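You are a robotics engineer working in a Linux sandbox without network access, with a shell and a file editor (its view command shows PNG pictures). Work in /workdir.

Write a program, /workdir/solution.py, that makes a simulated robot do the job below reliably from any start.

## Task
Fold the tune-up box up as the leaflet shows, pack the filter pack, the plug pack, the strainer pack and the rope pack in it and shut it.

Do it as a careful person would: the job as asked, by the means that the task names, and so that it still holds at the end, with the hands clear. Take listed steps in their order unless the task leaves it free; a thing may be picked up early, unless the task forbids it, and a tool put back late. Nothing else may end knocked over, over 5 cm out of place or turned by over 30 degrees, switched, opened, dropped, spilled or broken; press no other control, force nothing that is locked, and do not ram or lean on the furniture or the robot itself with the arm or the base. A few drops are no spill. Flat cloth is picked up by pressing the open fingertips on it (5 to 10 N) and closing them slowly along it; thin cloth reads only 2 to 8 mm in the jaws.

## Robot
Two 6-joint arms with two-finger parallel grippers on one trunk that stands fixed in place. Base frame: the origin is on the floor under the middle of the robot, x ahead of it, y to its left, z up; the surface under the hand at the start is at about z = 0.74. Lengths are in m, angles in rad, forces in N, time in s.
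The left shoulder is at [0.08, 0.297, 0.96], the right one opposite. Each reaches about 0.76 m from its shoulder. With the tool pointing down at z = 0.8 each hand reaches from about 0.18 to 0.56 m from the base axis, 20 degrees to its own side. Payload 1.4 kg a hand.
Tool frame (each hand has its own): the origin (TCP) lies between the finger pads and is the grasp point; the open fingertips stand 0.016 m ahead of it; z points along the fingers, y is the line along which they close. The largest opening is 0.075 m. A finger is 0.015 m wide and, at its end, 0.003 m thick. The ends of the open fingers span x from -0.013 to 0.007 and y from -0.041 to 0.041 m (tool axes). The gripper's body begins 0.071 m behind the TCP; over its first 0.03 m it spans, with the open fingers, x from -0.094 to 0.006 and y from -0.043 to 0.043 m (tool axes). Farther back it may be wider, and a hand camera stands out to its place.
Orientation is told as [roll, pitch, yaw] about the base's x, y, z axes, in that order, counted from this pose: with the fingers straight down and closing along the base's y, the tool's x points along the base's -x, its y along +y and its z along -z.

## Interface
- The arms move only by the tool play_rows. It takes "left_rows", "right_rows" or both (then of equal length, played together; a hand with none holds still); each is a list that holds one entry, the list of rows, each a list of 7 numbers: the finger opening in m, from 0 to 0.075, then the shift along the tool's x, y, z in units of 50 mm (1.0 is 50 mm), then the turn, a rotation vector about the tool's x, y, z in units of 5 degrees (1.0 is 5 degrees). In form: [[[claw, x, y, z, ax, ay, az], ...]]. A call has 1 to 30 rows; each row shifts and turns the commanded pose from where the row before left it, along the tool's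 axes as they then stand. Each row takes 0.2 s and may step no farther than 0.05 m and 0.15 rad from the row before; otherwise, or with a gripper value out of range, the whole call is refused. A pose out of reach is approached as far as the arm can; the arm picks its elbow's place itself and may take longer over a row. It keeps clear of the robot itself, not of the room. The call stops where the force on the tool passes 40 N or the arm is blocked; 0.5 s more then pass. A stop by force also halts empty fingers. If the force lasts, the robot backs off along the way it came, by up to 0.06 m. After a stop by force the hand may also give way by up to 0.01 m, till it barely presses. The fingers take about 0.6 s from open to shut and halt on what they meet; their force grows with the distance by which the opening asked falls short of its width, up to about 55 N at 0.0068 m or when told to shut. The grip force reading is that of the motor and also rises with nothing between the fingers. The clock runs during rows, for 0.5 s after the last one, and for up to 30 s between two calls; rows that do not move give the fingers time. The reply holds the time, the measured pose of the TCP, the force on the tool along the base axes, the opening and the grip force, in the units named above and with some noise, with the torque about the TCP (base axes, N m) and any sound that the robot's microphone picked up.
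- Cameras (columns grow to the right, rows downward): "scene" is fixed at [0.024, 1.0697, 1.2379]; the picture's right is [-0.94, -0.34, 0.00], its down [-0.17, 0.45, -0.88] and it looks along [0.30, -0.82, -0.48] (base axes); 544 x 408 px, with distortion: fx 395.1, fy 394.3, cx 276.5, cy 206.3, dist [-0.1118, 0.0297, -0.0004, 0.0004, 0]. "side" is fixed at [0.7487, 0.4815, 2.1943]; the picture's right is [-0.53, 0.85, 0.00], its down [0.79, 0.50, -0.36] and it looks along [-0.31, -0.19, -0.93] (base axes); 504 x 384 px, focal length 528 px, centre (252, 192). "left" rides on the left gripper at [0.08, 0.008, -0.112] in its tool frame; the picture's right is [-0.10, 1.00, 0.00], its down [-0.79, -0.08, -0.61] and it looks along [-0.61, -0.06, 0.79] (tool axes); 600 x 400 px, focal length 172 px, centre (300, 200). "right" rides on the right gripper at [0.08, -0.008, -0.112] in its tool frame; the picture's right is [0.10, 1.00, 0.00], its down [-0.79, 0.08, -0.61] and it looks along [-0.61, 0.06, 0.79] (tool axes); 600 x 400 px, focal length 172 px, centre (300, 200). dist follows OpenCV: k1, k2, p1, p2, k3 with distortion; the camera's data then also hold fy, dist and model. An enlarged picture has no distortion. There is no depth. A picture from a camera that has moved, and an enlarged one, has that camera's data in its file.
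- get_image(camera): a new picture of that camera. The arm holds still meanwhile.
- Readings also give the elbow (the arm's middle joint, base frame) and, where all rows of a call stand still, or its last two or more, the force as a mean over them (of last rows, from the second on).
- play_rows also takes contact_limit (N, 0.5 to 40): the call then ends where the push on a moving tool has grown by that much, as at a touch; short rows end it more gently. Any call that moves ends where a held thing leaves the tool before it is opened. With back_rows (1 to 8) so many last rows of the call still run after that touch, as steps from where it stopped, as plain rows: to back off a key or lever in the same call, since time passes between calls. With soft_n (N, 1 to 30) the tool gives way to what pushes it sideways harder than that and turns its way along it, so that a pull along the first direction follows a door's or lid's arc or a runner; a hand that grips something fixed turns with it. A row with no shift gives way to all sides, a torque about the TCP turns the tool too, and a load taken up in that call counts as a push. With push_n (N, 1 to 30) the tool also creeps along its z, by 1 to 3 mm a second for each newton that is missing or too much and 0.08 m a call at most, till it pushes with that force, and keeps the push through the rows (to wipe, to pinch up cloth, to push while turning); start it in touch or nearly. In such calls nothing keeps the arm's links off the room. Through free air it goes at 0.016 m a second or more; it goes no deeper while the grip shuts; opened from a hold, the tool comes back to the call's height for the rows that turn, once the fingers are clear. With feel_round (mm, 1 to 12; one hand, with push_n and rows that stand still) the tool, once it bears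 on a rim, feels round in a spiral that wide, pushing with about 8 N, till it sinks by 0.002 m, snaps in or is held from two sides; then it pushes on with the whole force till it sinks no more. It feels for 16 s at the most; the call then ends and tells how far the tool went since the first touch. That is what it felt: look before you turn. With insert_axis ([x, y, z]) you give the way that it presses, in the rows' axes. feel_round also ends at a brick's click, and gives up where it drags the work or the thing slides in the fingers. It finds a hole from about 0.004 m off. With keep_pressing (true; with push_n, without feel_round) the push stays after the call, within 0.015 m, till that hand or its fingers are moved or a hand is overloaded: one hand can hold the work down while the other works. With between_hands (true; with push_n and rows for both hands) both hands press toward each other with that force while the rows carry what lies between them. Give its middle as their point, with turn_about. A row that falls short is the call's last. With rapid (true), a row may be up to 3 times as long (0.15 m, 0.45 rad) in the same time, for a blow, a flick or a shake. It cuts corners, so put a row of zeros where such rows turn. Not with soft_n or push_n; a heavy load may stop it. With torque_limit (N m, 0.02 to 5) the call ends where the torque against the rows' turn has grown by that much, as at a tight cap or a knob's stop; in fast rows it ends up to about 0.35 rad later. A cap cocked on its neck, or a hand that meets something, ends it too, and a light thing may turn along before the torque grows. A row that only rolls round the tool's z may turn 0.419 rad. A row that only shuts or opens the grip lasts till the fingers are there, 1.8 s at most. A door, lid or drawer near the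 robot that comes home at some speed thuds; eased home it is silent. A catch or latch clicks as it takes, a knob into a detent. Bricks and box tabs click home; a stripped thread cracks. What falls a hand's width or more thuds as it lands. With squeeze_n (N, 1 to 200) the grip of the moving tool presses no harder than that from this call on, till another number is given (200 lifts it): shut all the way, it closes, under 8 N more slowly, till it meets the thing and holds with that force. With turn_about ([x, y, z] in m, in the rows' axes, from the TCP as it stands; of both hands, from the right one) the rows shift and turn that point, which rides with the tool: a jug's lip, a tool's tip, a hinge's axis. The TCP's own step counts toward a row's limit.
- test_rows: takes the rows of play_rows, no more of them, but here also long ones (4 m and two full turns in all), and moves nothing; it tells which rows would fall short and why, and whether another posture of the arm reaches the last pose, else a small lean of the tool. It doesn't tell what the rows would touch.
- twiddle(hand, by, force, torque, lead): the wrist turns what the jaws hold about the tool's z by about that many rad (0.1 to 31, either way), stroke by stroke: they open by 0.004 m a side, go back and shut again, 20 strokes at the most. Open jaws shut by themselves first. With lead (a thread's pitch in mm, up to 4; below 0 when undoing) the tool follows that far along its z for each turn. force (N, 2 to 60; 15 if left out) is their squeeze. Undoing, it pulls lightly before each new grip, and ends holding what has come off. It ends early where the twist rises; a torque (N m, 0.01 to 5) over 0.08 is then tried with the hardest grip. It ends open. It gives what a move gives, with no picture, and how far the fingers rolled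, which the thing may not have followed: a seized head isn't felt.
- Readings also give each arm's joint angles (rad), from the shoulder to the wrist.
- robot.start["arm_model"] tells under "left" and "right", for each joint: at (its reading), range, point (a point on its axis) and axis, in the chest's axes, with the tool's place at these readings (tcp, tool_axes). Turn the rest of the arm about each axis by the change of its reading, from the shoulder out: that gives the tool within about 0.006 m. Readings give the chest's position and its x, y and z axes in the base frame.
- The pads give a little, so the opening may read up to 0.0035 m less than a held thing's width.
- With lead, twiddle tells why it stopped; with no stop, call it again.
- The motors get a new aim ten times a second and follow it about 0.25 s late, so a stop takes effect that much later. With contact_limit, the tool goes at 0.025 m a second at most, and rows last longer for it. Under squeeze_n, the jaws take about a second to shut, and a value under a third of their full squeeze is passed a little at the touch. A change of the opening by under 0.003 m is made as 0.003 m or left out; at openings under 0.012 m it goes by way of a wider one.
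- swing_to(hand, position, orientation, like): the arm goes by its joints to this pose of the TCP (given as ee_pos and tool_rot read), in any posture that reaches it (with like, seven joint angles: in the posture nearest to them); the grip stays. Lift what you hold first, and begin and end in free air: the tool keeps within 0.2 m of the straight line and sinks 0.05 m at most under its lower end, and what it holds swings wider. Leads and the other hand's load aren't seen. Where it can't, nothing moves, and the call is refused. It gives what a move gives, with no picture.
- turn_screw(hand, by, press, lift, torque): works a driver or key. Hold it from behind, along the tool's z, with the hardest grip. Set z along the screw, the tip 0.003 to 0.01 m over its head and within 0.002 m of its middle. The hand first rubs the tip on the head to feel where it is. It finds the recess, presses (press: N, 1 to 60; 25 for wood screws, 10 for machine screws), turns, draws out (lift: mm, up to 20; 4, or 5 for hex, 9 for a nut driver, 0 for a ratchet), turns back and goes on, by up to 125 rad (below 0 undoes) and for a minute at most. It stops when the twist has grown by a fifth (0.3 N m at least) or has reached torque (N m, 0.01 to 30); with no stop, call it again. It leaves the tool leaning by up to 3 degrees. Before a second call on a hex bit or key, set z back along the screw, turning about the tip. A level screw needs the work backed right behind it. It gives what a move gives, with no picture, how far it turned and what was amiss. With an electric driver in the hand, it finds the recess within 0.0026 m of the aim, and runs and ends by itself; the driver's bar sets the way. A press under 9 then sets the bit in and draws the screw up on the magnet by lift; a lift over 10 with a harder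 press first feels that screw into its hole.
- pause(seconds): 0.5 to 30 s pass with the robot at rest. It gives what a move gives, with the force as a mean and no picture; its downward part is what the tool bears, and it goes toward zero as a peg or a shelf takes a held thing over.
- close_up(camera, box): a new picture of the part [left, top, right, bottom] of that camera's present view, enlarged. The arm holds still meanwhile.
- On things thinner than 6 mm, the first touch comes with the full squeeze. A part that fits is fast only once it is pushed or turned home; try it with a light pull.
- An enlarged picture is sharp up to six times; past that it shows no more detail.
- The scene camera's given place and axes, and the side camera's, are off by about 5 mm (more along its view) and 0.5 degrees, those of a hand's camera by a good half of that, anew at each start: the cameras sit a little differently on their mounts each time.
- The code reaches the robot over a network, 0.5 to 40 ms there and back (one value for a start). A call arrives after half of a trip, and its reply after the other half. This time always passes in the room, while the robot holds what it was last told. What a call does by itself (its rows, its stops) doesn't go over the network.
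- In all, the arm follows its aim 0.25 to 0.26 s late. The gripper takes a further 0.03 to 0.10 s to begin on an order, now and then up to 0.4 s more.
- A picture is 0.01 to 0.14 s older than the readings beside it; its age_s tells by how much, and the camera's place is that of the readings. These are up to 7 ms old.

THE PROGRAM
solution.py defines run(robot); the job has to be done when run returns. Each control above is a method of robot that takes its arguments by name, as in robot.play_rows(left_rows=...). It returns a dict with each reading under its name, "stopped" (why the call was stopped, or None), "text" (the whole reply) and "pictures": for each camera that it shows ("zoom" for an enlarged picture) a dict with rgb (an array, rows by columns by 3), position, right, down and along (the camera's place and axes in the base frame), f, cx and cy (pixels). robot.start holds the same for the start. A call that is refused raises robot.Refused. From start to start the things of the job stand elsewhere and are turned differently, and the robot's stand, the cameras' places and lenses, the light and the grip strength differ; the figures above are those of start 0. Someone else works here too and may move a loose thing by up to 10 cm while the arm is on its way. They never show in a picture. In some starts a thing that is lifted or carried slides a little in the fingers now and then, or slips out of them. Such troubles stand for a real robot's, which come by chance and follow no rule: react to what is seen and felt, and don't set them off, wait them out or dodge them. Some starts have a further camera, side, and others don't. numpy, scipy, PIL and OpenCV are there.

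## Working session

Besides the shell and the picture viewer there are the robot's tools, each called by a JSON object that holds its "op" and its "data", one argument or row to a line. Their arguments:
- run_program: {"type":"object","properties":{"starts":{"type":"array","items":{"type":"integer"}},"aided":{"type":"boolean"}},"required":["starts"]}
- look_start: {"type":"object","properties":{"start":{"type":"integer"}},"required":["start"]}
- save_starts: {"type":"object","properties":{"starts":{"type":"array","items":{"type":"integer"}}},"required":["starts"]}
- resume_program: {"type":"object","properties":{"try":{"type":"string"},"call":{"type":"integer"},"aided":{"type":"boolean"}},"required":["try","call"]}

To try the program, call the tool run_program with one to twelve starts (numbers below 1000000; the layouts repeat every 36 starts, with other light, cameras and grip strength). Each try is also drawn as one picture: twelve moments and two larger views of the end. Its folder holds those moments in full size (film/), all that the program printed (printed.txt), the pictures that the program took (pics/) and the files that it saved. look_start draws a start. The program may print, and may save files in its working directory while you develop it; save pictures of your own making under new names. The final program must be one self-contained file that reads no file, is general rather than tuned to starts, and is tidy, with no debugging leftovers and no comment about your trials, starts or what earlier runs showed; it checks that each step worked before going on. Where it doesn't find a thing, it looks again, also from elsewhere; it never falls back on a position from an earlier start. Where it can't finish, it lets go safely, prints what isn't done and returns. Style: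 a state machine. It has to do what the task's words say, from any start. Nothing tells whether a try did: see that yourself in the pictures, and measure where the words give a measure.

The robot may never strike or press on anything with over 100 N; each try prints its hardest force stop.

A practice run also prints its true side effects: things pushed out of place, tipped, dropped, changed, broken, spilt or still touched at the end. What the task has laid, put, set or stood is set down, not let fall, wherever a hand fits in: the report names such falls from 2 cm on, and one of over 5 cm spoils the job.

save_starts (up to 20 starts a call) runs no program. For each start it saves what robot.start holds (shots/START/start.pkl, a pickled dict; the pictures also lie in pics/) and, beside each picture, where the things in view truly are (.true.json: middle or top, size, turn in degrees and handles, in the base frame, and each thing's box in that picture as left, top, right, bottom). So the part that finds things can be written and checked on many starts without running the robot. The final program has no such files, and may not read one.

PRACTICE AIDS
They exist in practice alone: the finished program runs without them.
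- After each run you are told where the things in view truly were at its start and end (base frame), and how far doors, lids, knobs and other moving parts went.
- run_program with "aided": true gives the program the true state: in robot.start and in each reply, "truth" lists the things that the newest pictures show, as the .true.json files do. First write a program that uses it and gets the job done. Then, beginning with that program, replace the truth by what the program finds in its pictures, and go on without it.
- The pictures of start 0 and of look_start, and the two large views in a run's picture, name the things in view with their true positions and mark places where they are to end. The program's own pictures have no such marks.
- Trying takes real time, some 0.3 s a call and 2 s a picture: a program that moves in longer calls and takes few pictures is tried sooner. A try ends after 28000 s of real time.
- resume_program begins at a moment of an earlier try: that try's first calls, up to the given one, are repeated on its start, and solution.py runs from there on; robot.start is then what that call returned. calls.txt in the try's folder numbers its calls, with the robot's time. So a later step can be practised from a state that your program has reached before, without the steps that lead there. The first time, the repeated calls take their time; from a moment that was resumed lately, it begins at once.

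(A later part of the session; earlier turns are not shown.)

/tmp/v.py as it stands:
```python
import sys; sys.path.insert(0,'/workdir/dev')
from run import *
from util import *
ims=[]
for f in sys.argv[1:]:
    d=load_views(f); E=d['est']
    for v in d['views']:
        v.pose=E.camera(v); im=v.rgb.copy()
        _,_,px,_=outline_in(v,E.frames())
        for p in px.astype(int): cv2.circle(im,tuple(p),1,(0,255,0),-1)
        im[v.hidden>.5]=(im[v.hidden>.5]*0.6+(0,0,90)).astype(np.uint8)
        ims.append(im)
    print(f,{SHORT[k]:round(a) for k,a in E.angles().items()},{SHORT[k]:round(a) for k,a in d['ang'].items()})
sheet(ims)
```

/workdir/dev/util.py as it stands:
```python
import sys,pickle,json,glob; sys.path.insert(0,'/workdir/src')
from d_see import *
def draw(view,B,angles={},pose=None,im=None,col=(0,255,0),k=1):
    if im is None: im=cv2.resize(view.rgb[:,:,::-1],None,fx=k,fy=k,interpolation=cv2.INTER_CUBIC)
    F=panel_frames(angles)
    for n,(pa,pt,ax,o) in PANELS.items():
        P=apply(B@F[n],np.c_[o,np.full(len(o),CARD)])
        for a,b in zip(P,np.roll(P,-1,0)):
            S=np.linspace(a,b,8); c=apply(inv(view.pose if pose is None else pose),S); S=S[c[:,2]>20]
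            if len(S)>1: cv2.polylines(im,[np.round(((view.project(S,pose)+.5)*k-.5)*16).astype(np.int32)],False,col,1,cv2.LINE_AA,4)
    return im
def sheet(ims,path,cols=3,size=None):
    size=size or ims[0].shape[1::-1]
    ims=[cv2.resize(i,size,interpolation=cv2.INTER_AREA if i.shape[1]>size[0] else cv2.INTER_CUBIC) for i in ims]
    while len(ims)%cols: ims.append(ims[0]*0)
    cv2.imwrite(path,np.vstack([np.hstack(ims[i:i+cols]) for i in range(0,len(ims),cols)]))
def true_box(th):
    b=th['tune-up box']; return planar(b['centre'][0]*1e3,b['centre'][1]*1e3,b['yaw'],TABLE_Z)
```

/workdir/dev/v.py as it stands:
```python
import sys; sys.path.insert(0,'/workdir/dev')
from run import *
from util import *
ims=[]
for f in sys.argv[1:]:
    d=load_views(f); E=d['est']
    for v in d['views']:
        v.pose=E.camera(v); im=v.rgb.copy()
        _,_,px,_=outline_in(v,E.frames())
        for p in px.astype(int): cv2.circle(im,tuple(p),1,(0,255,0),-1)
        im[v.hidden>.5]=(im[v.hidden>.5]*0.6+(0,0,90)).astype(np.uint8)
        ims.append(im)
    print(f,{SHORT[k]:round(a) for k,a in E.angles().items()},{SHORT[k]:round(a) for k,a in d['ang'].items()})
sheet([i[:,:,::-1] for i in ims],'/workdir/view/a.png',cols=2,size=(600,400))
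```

```bash
cd /workdir; python3 dev/v.py runs/118_start12/v164.pkl; sed -n 1,432p src/d_see.py
```

```text
runs/118_start12/v164.pkl {'F': 90, 'R': 80, 'I': 99, 'B': 35, 'L': 0, 'T': 54, 'nS': 91, 'nFE': 90, 'nBE': 84, 'nW': 91, 'fS': 89, 'fFE': 90, 'fBE': 84, 'fW': 94} {'nFE': 90, 'F': 90, 'R': 88, 'I': 92, 'nS': 90, 'fFE': 90, 'nBE': 86, 'fS': 89, 'B': 35, 'fBE': 84, 'nW': 91, 'L': -1, 'T': 56, 'fW': 94}
from c_box import *


# ---------------------------------------------------------------- seeing

COLOURS = {"rope": (200, 245, 0.33), "plug": (39, 62, 0.52), "filter": (85, 165, 0.33), "strainer": (-15, 14, 0.45),
           "wall": (22, 55, 0.55)}                                  # range of hue, least saturation
TABLE_TINT = np.exp([0.11, 0.0, -0.10])
FOUND = 0.6                     # the share of its contour that has to be seen in place for the box to count as found


def colour_gains(view):
    """Factors that take out a camera's colour cast, judged by the dark table ahead of the robot."""
    pixels = view.project(cuboid(range(360, 700, 10), range(-420, 500, 10), (TABLE_Z,)))[:, None]
    pixels = pixels[view.holds(pixels[:, 0]) & (sample(view.hidden, pixels)[:, 0] < 0.1)]
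    if len(pixels) < 50:
        return np.ones(3)
    colours = sample(cv2.GaussianBlur(view.rgb.astype(np.float32), (0, 0), 1.5), pixels)[:, 0] + 2
    colours = colours[colours[:, 0] <= np.median(colours[:, 0])]
    return TABLE_TINT / np.median(colours / colours[:, 1:2], axis=0)


def card_likeness(rgb):
    """0 to 1 for each pixel: how much its colour is that of brown card, whatever the shade."""
    c = cv2.GaussianBlur(rgb.astype(np.float32), (0, 0), 0.7) + 2
    warmth = np.log(c[..., 0] / c[..., 2])
    tint = np.log(c[..., 0] / c[..., 1]) - 0.42 * warmth
    return (np.clip((warmth - 0.25) / 0.2, 0, 1) * np.clip((1.25 - warmth) / 0.15, 0, 1)
            * np.clip((0.18 - abs(tint)) / 0.06, 0, 1) * np.clip((c[..., 0] - 25) / 20, 0, 1))


def sample(image, pixels):
    p = np.asarray(pixels, np.float32)
    return cv2.remap(image, p[..., 0], p[..., 1], cv2.INTER_LINEAR, borderMode=cv2.BORDER_REPLICATE)


def silhouette(view, parts):
    """Mask of the convex pieces (base frame) in a picture."""
    mask = np.zeros(view.size[::-1], np.uint8)
    for part in parts:
        depth = apply(inv(view.pose), part)[:, 2] - 25
        ahead, behind = depth > 0, depth <= 0
        if not ahead.any():
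            continue
        s = (depth[ahead, None] / (depth[ahead, None] - depth[None, behind]))[..., None]
        cuts = (part[ahead, None] * (1 - s) + part[None, behind] * s).reshape(-1, 3)
        pixels = np.clip(view.project(np.vstack([part[ahead], cuts])), -2e4, 2e4)
        cv2.fillConvexPoly(mask, cv2.convexHull(np.round(pixels).astype(np.int32)), 1)
    return mask


def colour_mask(view, name):
    """The pixels that have the colour of a pack, the white of the leaflet or the orange of the wall.

    Pixels that glare has made pale count where they join the colour."""
    hue, strength, light = view.hsv
    if name == "leaflet":
        mask = (strength < 0.2) & (light > 0.55)
    else:
        low, high, least = COLOURS[name]
        mask = ((hue - low) % 360 < high - low) & (strength > least) & (light > 0.08)
        pale = ((hue - low - 4) % 360 < high - low - 4) & (strength > 0.1) & (light > 0.4) & (name != "wall")
        mask = ndimage.binary_propagation(mask, np.ones((3, 3)), mask | pale)
    return (mask & (view.robot == 0)).astype(np.uint8)


def blobs(mask, joined, least):
    """The convex outlines of a mask's patches, the largest first; patches nearer than some pixels count as one."""
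    labels, _ = ndimage.label(cv2.dilate(mask, np.ones((joined, joined), np.uint8)))
    areas = np.bincount((labels * mask).ravel())[1:]
    return [cv2.convexHull(np.argwhere((labels == i + 1) & (mask > 0))[:, ::-1].astype(np.int32))[:, 0].astype(float)
            for i in np.argsort(-areas)[:40] if areas[i] >= least]


def fit_cuboid(view, outline, half, pose_of, guesses, hidden):
    """Fits a cuboid, whose pose is a function of some numbers, to a convex outline that may be cut short.

    Returns the pose, the misfit in mm and the share of the outline that was in plain view."""
    ways = np.array([(cosd(a), sind(a)) for a in range(0, 360, 10)])
    extent = outline @ ways.T
    beyond = outline[extent.argmax(0)] + 2.5 * ways
    covered = cv2.dilate(hidden.astype(np.float32), np.ones((5, 5), np.uint8))
    plain = view.holds(beyond) & (sample(covered, beyond[:, None])[:, 0] == 0)

    def misfit(p):
        F = pose_of(p)
        over = (view.project(apply(F, CORNERS * half)) @ ways.T).max(0) - extent.max(0) - 0.5
        scale = max(apply(inv(view.pose), F[:3, 3])[2], 50.0) / view.f[0]
        return scale * np.where(plain, over, np.minimum(over, 0.03 * over))

    result = min((optimize.least_squares(misfit, p, loss="soft_l1", f_scale=2.0, max_nfev=30) for p in guesses),
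                 key=lambda r: r.cost)
    return pose_of(result.x), math.sqrt(np.sum(result.fun ** 2) / max(plain.sum(), 1)), plain.mean()


def table_edge(views, inward, offsets, alongs):
    """The innermost line (inward normal, offset) on the table's level along which the colour jumps; None if there is none."""
    turns = np.arange(-3, 3.1, 0.75)
    jump, seen = np.zeros((2, len(turns), len(offsets)))
    for view in views:
        shades = np.log(cv2.GaussianBlur(view.rgb.astype(np.float32), (0, 0), 0.7) + 10)
        for i, normal in enumerate(rot(Z, turn) @ inward for turn in turns):
            points = offsets[:, None, None] * normal + alongs[None, :, None] * np.cross(Z, normal) + TABLE_Z * Z
            inner, outer = (view.project(points + side * normal) for side in (4, -4))
            clear = np.all([view.holds(p, 3) & (sample(view.hidden + view.box, p) < 0.1) for p in (inner, outer)], axis=0)
            clear &= np.linalg.norm(inner - outer, axis=2) > 2.5
            change = np.abs(sample(shades, outer) - sample(shades, inner)).max(2)
            jump[i] += np.sum(clear * np.clip((change - 0.05) / 0.12, 0, 1), axis=1)
            seen[i] += clear.sum(1)
    scores = ndimage.gaussian_filter1d(jump / (seen + 6), 1.0, axis=1)
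    strong = np.flatnonzero(scores.max(0) > 0.5)
    if not strong.size:
        return None
    scores[:, offsets < offsets[strong[-1]] - 14] = 0
    i, j = np.unravel_index(scores.argmax(), scores.shape)
    return rot(Z, turns[i]) @ inward, offsets[j]


def build_edge_samples():
    """Points along the panels' outlines, with panel number, direction along and direction outward."""
    rows = []
    for i, (_, _, _, outline) in enumerate(PANELS.values()):
        after = np.roll(outline, -1, 0)
        turn = np.sign(np.sum(outline[:, 0] * after[:, 1] - outline[:, 1] * after[:, 0]))
        for a, b in zip(outline, after):
            length = np.linalg.norm(b - a)
            count, t = int(length / 6), (b - a) / length
            rows += [[i, *(a + (k + 0.5) / count * (b - a)), CARD / 2, *t, 0, turn * t[1], -turn * t[0], 0]
                     for k in range(count)]
    rows = np.array(rows)
    return rows[:, 0].astype(int), rows[:, 1:4], rows[:, 4:7], rows[:, 7:]


EDGE_PANEL, EDGE_POINT, EDGE_ALONG, EDGE_OUT = build_edge_samples()


def panel_slabs(frames):
    return [apply(frames[name], np.vstack([np.c_[outline, np.full(len(outline), z)] for z in (0, CARD)]))
            for name, (_, _, _, outline) in PANELS.items()]


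def edge_points(frames):
    stack = np.array([frames[name] for name in PANELS])[EDGE_PANEL]
    return np.einsum("nij,nj->ni", stack[:, :3, :3], EDGE_POINT) + stack[:, :3, 3]


def outline_in(view, frames):
    """The points of the box's outer contour: panel numbers, places, pixels and outward directions."""
    R, middle = np.array([frames[name][:3, :3] for name in PANELS])[EDGE_PANEL], edge_points(frames)
    along, out = np.einsum("nij,nj->ni", R, EDGE_ALONG), np.einsum("nij,nj->ni", R, EDGE_OUT)
    across = np.cross(middle - view.pose[:3, 3], along)
    across *= np.sign(np.sum(across * out, 1))[:, None] / (np.linalg.norm(across, axis=1)[:, None] + 1e-9)
    points = middle + R[:, :, 2] * (CARD / 2 * np.sign(np.sum(across * R[:, :, 2], 1)))[:, None]
    pixels = view.project(points)
    tangent = view.project(points + along) - pixels
    normal = np.c_[tangent[:, 1], -tangent[:, 0]] / (np.linalg.norm(tangent, axis=1)[:, None] + 1e-9)
    normal *= np.sign(np.sum((view.project(points + across) - pixels) * normal, 1))[:, None]
    box = silhouette(view, panel_slabs(frames)).astype(np.float32)
    beyond = sample(box, pixels[:, None] + np.array([2.5, 4.0])[None, :, None] * normal[:, None]).max(1)
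    keep = view.holds(pixels, 4) & (apply(inv(view.pose), points)[:, 2] > 40) & (beyond < 0.3)
    return EDGE_PANEL[keep], points[keep], pixels[keep], normal[keep]


def find_card_edges(view, pixels, normals, reach, hidden):
    """Offsets along the normals to where the card ends, and whether such an edge was found."""
    s = np.arange(-np.ceil(reach.max()) - 4, np.ceil(reach.max()) + 4.01, 0.5)
    line = pixels[:, None] + s[None, :, None] * normals[:, None]
    step = ndimage.correlate1d(sample(view.card, line), np.r_[np.ones(6), 0, -np.ones(6)] / 6, mode="nearest")
    slope = -ndimage.gaussian_filter1d(sample(view.warm, line), 1.5, order=1)
    usable = (step > 0.45) & (abs(s) <= reach[:, None]) & (sample(hidden, line) < 0.1) & view.holds(line, 2)
    score = np.where(usable, slope, 0) * np.exp(-0.5 * (s / reach[:, None]) ** 2)
    i, n = np.clip(score.argmax(1), 1, len(s) - 2), np.arange(len(pixels))
    a, b, c = slope[n, i - 1], slope[n, i], slope[n, i + 1]
    return s[i] + 0.5 * np.clip(0.5 * (a - c) / (a - 2 * b + c - 1e-9), -1, 1), score[n, i] > 0.6


def edge_pairs(view, frames, depths):
    """Pairs of points just inside and just outside the box's contour."""
    R = np.array([frames[name][:3, :3] for name in PANELS])[EDGE_PANEL]
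    middle, out = edge_points(frames), np.einsum("nij,nj->ni", R, EDGE_OUT)
    middle, out = np.tile(middle[::2], (len(depths), 1)), np.vstack([depth * out[::2] for depth in depths])
    box, beyond = silhouette(view, panel_slabs(frames)).astype(np.float32), view.project(middle + out)
    keep = (sample(box, beyond[:, None])[:, 0] < 0.1) & view.holds(beyond)
    return (middle - out)[keep], (middle + out)[keep]


def best_shift(sightings, pivot, spans, steps):
    """The move (x, y, yaw) on the table that puts most of a thing's colour inside its contour and least outside.

    A sighting is a view, the colour's likeness in it, and the pairs of points inside and outside the contour."""
    xs, ys, yaws = (step * np.arange(-math.ceil(span / step), math.ceil(span / step) + 1) for span, step in zip(spans, steps))
    shifts = cuboid(xs, ys, (0,))
    scores = np.zeros((len(yaws), len(shifts)))
    for view, likeness, pairs in sightings:
        for row, yaw in zip(scores, yaws if len(pairs[0]) else ()):
            pixels = [view.project(apply(turn_about(pivot, Z, yaw), points) + shifts[:, None]) for points in pairs]
            clear = np.all([view.holds(p) & (sample(view.hidden, p) < 0.1) for p in pixels], axis=0)
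            row += np.sum(clear * (sample(likeness, pixels[0]) - sample(likeness, pixels[1]) - 0.3), axis=1)
    scores -= 0.05 * (np.linalg.norm(shifts, axis=1) + 3 * np.abs(yaws)[:, None]) * 100 / max(100, spans[0])
    i, j = np.unravel_index(scores.argmax(), scores.shape)
    return np.array([*shifts[j, :2], yaws[i]]), scores.max()


def locate(sightings_at, place, span, turn):
    """Searches round a place (x, y, yaw), first coarsely, then finely; returns the best place and its score."""
    for spans, steps, depths in (((span, span, turn), (12, 12, 5), (9, 20)), ((9, 9, 4), (3, 3, 1.3), (4, 8))):
        move, score = best_shift(sightings_at(place, depths), np.array([*place[:2], TABLE_Z]), spans, steps)
        place = place + move
    return place, score


def flutes(view, F, ear):
    """How strongly the pattern of the card's flutes shows where an ear's upper edge would be."""
    su, sv = np.sign(PANELS[ear][3][0])
    v = np.arange(88.0, 143.0)
    u = np.interp(v, (124, 143.2), (148, 138))
    lines = [np.c_[su * (u + du), sv * v, np.full(len(v), z)] for z in np.linspace(-1, 4, 5) for du in (-1.5, 0, 1.5)]
    pixels = view.project(apply(F, np.array(lines)))
    shade = np.log(sample(view.rgb[..., 0].astype(np.float32), pixels) + 10)
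    ripple = np.clip(shade - ndimage.uniform_filter1d(shade, 8, axis=1), -0.3, 0.3)
    ripple *= (sample(view.hidden, pixels) < 0.1) * view.holds(pixels)
    return np.abs(np.mean(ripple * np.exp(2j * np.pi * v / FLUTE), 1)).max()


def agreement(view, frames, panel=""):
    """How well the box's silhouette covers card, in square millimetres; an ear also counts by its cut edge."""
    scale = np.linalg.norm(frames["floor"][:3, 3] - view.pose[:3, 3]) / view.f[0]
    score = scale ** 2 * np.sum(silhouette(view, panel_slabs(frames)) * (view.card - 0.5) * (1 - view.hidden))
    return score + (1e4 * flutes(view, frames[panel], panel) if panel.endswith(" ear") else 0.0)


def is_plain(view, pixels, normals, middle):
    """Whether the contour can be told there: the card is lit, and what lies behind it is the table near by."""
    lit = sample(view.rgb[..., 0].astype(np.float32), (pixels - 3 * normals)[:, None])[:, 0] > 45
    near = np.linalg.norm(view.on_level(pixels, TABLE_Z) - middle, axis=1) < 480
    return lit & near & (view.rays(pixels)[:, 2] < 0)


class Estimate:
    """Kalman filter over the errors of arms and cameras, the box's place and its crease angles."""

    SLACK = np.array([1.6] * 3 + [0.3] * 3)

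    def __init__(self):
        spreads = {"place": [1.0, 1.0, 0.2], "creases": [0.2] * len(CREASES)}
        for hand in HANDS:
            spreads[hand, "arm"] = [3.0] * 6 + [12.0] * 3 + [2.0] * 15 + [3.0] * 3
            spreads[hand, "mount"] = [3.5] * 3 + [0.35] * 3
            spreads[hand, "slack"] = list(self.SLACK)
        for camera in ("scene", "side"):
            spreads[camera] = [8.0, 8.0, 12.0] + [0.7] * 3
        ends = np.cumsum([len(s) for s in spreads.values()])
        self.part = {key: np.arange(end - len(s), end) for (key, s), end in zip(spreads.items(), ends)}
        self.P = np.diag(np.concatenate(list(spreads.values())) ** 2)
        self.x = np.zeros(ends[-1])
        self.last_joints = {}
        self.lying_on = "floor"

    def loosen(self, index, spread, value=None):
        """Forgets what was known about some of the state."""
        self.P[index, :] = self.P[:, index] = 0
        self.P[index, index] = np.square(spread)
        if value is not None:
            self.x[index] = value

    def blur(self, index, spread):
        """Adds to the uncertainty of some of the state."""
        self.P[index, index] += np.square(spread)

    def crease_index(self, name):
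        return self.part["creases"][CREASES.index(name)]

    def box(self, x=None):
        return planar(*(self.x if x is None else x)[self.part["place"]], TABLE_Z)

    def move_box(self, T):
        self.x[self.part["place"]] = *T[:2, 3], heading(T[:, 0])

    def angles(self, x=None):
        return dict(zip(CREASES, (self.x if x is None else x)[self.part["creases"]]))

    def frames(self, x=None, changes=None):
        """Where the panels of the flat blank now are, or would be with other angles or lying on another panel."""
        state = {"lying on": self.lying_on, **self.angles(x), **(changes or {})}
        frames = panel_frames(state)
        root = self.box(x) @ inv(frames[state["lying on"]])
        return {name: root @ F for name, F in frames.items()}

    @staticmethod
    def nudge(d):
        return frame(from_rotvec(d[3:]), d[:3])

    def tool_at(self, hand, q, x=None):
        x = self.x if x is None else x
        return true_pose(hand, q, x[self.part[hand, "arm"]]) @ self.nudge(x[self.part[hand, "slack"]])

    def tool(self, hand, read, x=None):
        """Where the TCP truly is when it reads as given."""
        return self.tool_at(hand, posture(hand, read)[0], x)

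    def reading(self, hand, true):
        """What the TCP has to read to be truly at a pose."""
        read = true
        for _ in range(4):
            read = read @ inv(self.tool(hand, read)) @ true
        return read

    def camera(self, view, x=None):
        x = self.x if x is None else x
        if view.name not in HANDS:
            return view.given @ self.nudge(x[self.part[view.name]])
        mount = camera_mount(view.name)
        return self.tool(view.name, view.given @ inv(mount), x) @ mount @ self.nudge(x[self.part[view.name, "mount"]])

    def arm_moved(self, hand, read):
        """The play in the joints is the less known the farther the arm has gone since its last picture."""
        q = posture(hand, read)[0]
        kept = math.exp(-np.abs(q - self.last_joints.get(hand, q)).max() / 20)
        index = self.part[hand, "slack"]
        self.x[index] *= kept
        self.P[index, :] *= kept
        self.P[:, index] *= kept
        self.P[index, index] += (1 - kept ** 2) * self.SLACK ** 2
        self.last_joints[hand] = q

    def _jacobian(self, view, x, panels, points, normals):
        """How far each contour point moves along its normal, per unit of each state variable."""
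        pose, eps = self.camera(view, x), 0.01
        J = np.zeros((len(points), len(x)))
        pixels = view.project(points, pose)
        keys = [(view.name, k) for k in ("arm", "mount", "slack")] if view.name in HANDS else [view.name]
        for j in np.concatenate([self.part[k] for k in keys]):
            moved = self.camera(view, x + eps * (np.arange(len(x)) == j))
            J[:, j] = np.sum((view.project(points, moved) - pixels) * normals, 1) / eps
        back = np.array([inv(F) for F in self.frames(x).values()])
        for j in np.concatenate([self.part["place"], self.part["creases"]]):
            change = (np.array(list(self.frames(x + eps * (np.arange(len(x)) == j)).values())) @ back)[panels]
            moved = np.einsum("nij,nj->ni", change[:, :3, :3], points) + change[:, :3, 3]
            J[:, j] = np.sum((view.project(moved, pose) - pixels) * normals, 1) / eps
        return J

    def _solve(self, x, J, offsets, weights):
        """One Kalman update, linearised at x."""
        information = np.linalg.inv(self.P) + J.T @ (J * weights[:, None])
        P = np.linalg.inv(information)
        return self.x + P @ (J.T @ (weights * (offsets + J @ (x - self.x)))), P

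    def search(self, views, span, turn):
        """Looks for the box round its last place; returns the state with the place found."""
        x, index = self.x.copy(), self.part["place"]

        def sightings_at(place, depths):
            x[index] = place
            return [(view, view.card, edge_pairs(view, self.frames(x), depths)) for view in views]

        x[index] = locate(sightings_at, x[index], span, turn)[0]
        return x

    def scan(self, views, x, crease):
        """Tries a crease at all angles, and enters the one that agrees best with the pictures."""
        index = [self.crease_index(name) for name in ((crease, "inner") if crease == "ridge" else (crease,))]
        angles = np.arange(0, 94 if crease.endswith(" ear") else 111, 3.0)
        scores = []
        for angle in angles:
            x[index] = angle / len(index)
            scores.append(sum(agreement(view, self.frames(x), crease) for view in views))
        x[index] = angles[np.argmax(scores)] / len(index)
        self.loosen(index, 5.0, x[index])

    def fit(self, views, x):
        """Takes in the box's contour from pictures, starting from a guess of the state.

        Returns the share of the contour that was found in place."""
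        P = self.P
        for widest in (18, 12, 8, 5, 3, 2.5):
            J, offsets, found, reach, plain = [], [], [], [], []
            for view in views:
                view.pose = self.camera(view, x)
                panels, points, pixels, normals = outline_in(view, self.frames(x))
                clear = sample(view.hidden, pixels[:, None])[:, 0] < 0.1 if len(pixels) else np.zeros(0, bool)
                if clear.sum() < 5:
                    continue
                J.append(self._jacobian(view, x, panels[clear], points[clear], normals[clear]))
                reach.append(np.clip(3 * np.sqrt(np.sum(J[-1] @ self.P * J[-1], 1)), 2.5, widest))
                edges = find_card_edges(view, pixels[clear], normals[clear], reach[-1], view.hidden)
                offsets.append(edges[0])
                found.append(edges[1])
                plain.append(edges[1] | is_plain(view, pixels[clear], normals[clear], self.box(x)[:3, 3]))
            if not J:
                return 0.0
            J, offsets, found, reach, plain = (np.concatenate(a) for a in (J, offsets, found, reach, plain))
            start, rest = x, offsets
            for scale in (1.0, 0.5, 0.25, 0.15):
                weights = found / (1 + (rest / np.maximum(scale * reach, 0.7)) ** 2) ** 2
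                x, P = self._solve(start, J, offsets, weights)
                rest = offsets - J @ (x - start)
        share = np.sum(found & (abs(rest) < 1.2)) / max(plain.sum(), 30)
        if share >= FOUND:
            self.x, self.P = x, P
        for view in views:
            view.pose = self.camera(view)
        return share

    def fit_fingertips(self, view, gap):
        """Ties a hand camera to its fingers, from a close picture of the open fingertips over card."""
        hand = view.name
        index = self.part[hand, "mount"]
        tips = np.array([(6.3, s * (gap / 2 + 1.3), 15.3) for s in (-1, 1)])

        def predict(d):
            return view.project(tips, camera_mount(hand) @ self.nudge(d)).ravel()

        seen, scale = [], view.f[0] / 172
        for u, v in predict(self.x[index]).reshape(2, 2):
            left, top = int(u - 14 * scale), int(v - 14 * scale)
            if left < 0 or top < 0:
                return False
            red = cv2.GaussianBlur(view.rgb[top:int(v + 14 * scale), left:int(u + 14 * scale), 0], (0, 0), 1.0)
            labels, _ = ndimage.label(red < 0.5 * (np.percentile(red, 3) + np.percentile(red, 65)))
            bottom = labels[-1][labels[-1] > 0]
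            if not bottom.size:
                return False
            rows, columns = np.nonzero(labels == np.bincount(bottom).argmax())
            near = rows <= rows.min() + 0.8 * scale
            if rows.min() == 0 or np.ptp(columns[near]) > 5 * scale:
                return False
            seen += [left + columns[near].mean(), top + rows.min() - 0.5]
        J = np.zeros((4, len(self.x)))
        base = predict(self.x[index])
        J[:, index] = np.column_stack([(predict(self.x[index] + 0.01 * e) - base) / 0.01 for e in np.eye(6)])
        self.x, self.P = self._solve(self.x, J, np.array(seen) - base, np.full(4, 1 / (0.25 * scale) ** 2))
        return True
```

View /workdir/view/a.png

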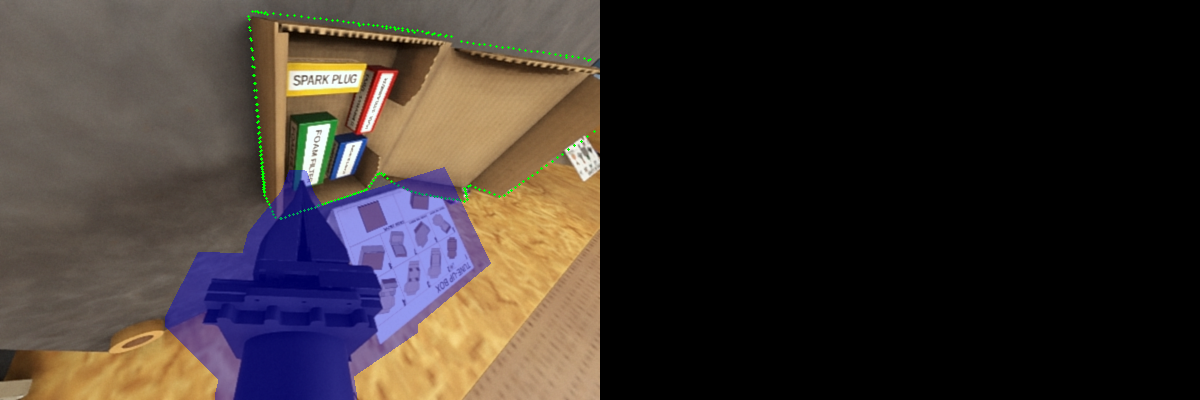

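```bash
cd /workdir; for r in 118_start14 112_start35 118_start8 118_start28; do echo $r; grep -v "sight \|best \|fit " runs/$r/log.txt | grep -B4 -A9 "RECOVER" | cut -c1-140 | head -36; done 2>/dev/null | head -120
```

```text
118_start14
[80] 154s == make_room
[83] 162s    p39 strainer off by -1,-9 -0
[87] 169s took strainer | r -84,-286,8 F=3,1,1 g=29.4/8N
[88] 171s    !! stopped in row 5 (right hand): the held he tool; the commanded pose is now the | r -87,-287,75 F=-2,1,0 g=13.5/0N
[88] 171s RECOVER the strainer pack is not in the fingers
[95] 178s    v42 at 525,198,23 
[96] 178s    p43 filter off by 2,-10 -2
[96] 178s    p43 plug off by 3,-6 1
[97] 178s    p44 rope off by -1,-10 1
[99] 178s    p46 strainer off by 2,-8 1
[99] 178s == make_room
[101] 185s    p47 strainer off by 2,-4 0
[105] 192s took strainer | r -95,-291,10 F=0,-1,2 g=29.0/14N
[106] 193s == make_room
--
[877] 1457s    p172 plug off by 5,-3 1
[882] 1464s took plug | r 96,-233,8 F=-3,1,-1 g=24.4/15N
[883] 1466s == pack
[884] 1468s    !! stopped in row 8 (right hand): the held he tool; the commanded pose is now the | r 61,-146,96 F=1,-1,-1 g=10.9/0N
[884] 1468s RECOVER the arm was stopped on its way: stopped in row 8 (right hand): the held thing left the tool; the commanded pose is now t
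[891] 1476s    v175 at 438,-30,19 
[892] 1476s    p176 strainer off by 3,-7 0
[892] 1476s    p176 rope off by 5,-6 -5
[893] 1476s    p177 plug off by 4,-4 1
[893] 1476s == pack
[895] 1482s    p178 plug off by 4,-2 0
[899] 1489s took plug | r 69,-174,7 F=-4,-1,0 g=24.8/10N
[900] 1491s == pack
[902] 1494s    v179 at 438,-30,19 
112_start35
[103] 180s    p50 plug off by -2,-3 0
[106] 186s took plug | r 85,-327,7 F=-1,1,0 g=24.5/8N
[107] 187s == make_room
[108] 192s    !! stopped in row 17 (right hand): the heldthe tool; the commanded pose is now th | r 146,-531,76 F=2,1,0 g=0.0/7N
[108] 192s RECOVER the arm was stopped on its way: stopped in row 17 (right hand): the held thing left the tool; the commanded pose is now t
[115] 201s    v53 at 473,152,-9 
[118] 201s    p56 strainer off by -5,3 -1
[120] 201s    p58 plug off by -6,1 -1
[120] 201s == make_room
[122] 207s    p59 strainer off by -3,-3 -0
[126] 214s took strainer | r -122,-313,7 F=0,0,-1 g=29.1/14N
[127] 216s == make_room
[130] 223s held strainer -1,2,0 0,0,0 1.8 0.56
[134] 229s    !! stopped in row 3 (right hand): the force changed by as much as was asked; the  | r 161,-616,5 F=4,0,2 g=29.1/14N
--
[296] 473s roll 20 {fS=26} | l 106,0,4 F=5,0,26 g=55.3/10N
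[297] 475s roll 26 {fS=30} <moved -2,1,0> | l 106,0,6 F=6,1,23 g=49.6/14N
[298] 476s roll 33 {fS=11} <moved -2,1,0> | l 96,1,2 F=6,0,23 g=40.9/0N
[299] 477s    !! stopped in row 2 (left hand): the force passed its limit at 40 N (the readings | l 100,1,8 F=-2,1,21 g=35.5/0N
[299] 477s RECOVER the arm was stopped: stopped in row 2 (left hand): the force on the tool passed its limit at 40 N (the readings are from 
[306] 487s    v86 at 411,178,-14 fS=8/10
[308] 487s    p88 filter off by -5,-1 3
[309] 487s    p89 plug off by -5,0 -1
[310] 487s    p90 strainer off by -6,0 0
[310] 487s == raise_sides
[312] 495s    v91 at 412,177,-14 
[318] 502s touched 3 | l 123,-1,3 F=-3,0,6 g=62.1/0N
[319] 503s pressed | l 122,0,1 F=3,1,21 g=61.9/0N
[320] 504s roll 0.0 {fS=9} | l 118,0,1 F=-1,1,20 g=54.9/10N
--
[776] 1269s    v162 at 365,1,5 T=54/55
[776] 1269s == fold_lid_edges
[778] 1272s    v163 at 364,1,5 
[780] 1275s    !! out of reach | l -114,212,25 F=1,0,1 g=57.0/0N
[780] 1275s RECOVER the arm was stopped: out of reach
[787] 1282s    v166 at 365,-1,5 nW=1/0
118_start8
[604] 996s roll 20 {fW=58} | l 98,264,1 F=-2,0,28 g=35.0/12N
[605] 996s roll 26 {fW=64} | l 96,265,2 F=-5,-1,31 g=34.6/10N
[606] 998s roll 33 {fW=72} | l 94,266,3 F=-9,-2,34 g=34.0/14N
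[607] 999s    !! stopped in row 2 (left hand): the force passed its limit at 41 N (the readings {fW=80} <moved 7,0,1> | l 107,267,16 F=-3,0,
[607] 999s RECOVER the arm was stopped: stopped in row 2 (left hand): the force on the tool passed its limit at 41 N (the readings are from 
[614] 1007s    v118 at 385,8,2 fW=-2/42
[617] 1007s    p121 plug off by -1,-7 -0
[618] 1007s    p122 strainer off by -2,-6 -3
[618] 1007s    p119 rope off by 0,-5 -0
[618] 1007s == fold_lid_edges
[620] 1013s    v123 at 385,9,1 fW=-2/42
[626] 1020s touched 3 | l 113,262,2 F=-3,0,6 g=57.2/0N
[627] 1021s pressed | l 112,262,-1 F=-2,0,23 g=57.2/0N
[628] 1022s level 0.4 lever 38
--
[839] 1336s    p156 filter off by 5,-2 -0
[839] 1336s == pack
[841] 1340s    p157 plug off by -1,-5 0
[845] 1348s took plug | r -150,-427,10 F=-1,2,1 g=0.0/39N
[845] 1348s RECOVER the plug pack is not in the fingers
[852] 1356s    v160 at 439,-22,22 
[854] 1356s    p162 strainer off by -2,-7 -3
[854] 1356s    p161 rope off by 0,-6 -0
[858] 1363s    p165 plug off by 1,-7 -2
[858] 1363s == pack
[860] 1366s    p166 plug off by -2,-7 0
[864] 1374s took plug | r -156,-484,7 F=-2,2,0 g=24.4/14N
[865] 1375s == pack
[867] 1382s    v167 at 438,-22,22 
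--
[887] 1414s    v173 at 439,-21,22 
[888] 1414s held strainer -5,-1,0 0,0,0 1.6 0.53
[892] 1420s    !! stopped in row 2 (right hand): the force changed by as much as was asked; the  | r -38,48,28 F=-1,-1,0 g=29.0/10N
[892] 1420s down strainer 19.8 | r -38,48,28 F=-1,-1,0 g=29.0/10N
[892] 1420s RECOVER the strainer pack did not come to rest where it should
[897] 1422s    v177 at 439,-22,22 
118_start28
[58] 96s    p35 filter off by 11,11 1
[59] 96s    p36 rope off by 11,11 1
[59] 96s == make_room
[61] 103s    p37 strainer off by 7,0 0
[61] 103s RECOVER the strainer pack is not where it was
[68] 111s    v40 at 462,277,4  ERR 8,6,0
[70] 111s    p42 filter off by 8,8 1
[71] 111s    p43 rope off by 8,9 0
[71] 111s == make_room
[73] 116s    p44 strainer off by 8,-2 0
[76] 122s took strainer | r -35,-472,10 F=0,0,0 g=29.0/14N
[77] 124s == make_room
[79] 128s held strainer 0,1,0 0,0,0 0.4 0.50
[81] 131s    !! stopped in row 2 (right hand): the force changed by as much as was asked; the  | r -226,-669,11 F=1,0,0 g=29.0/14N
```

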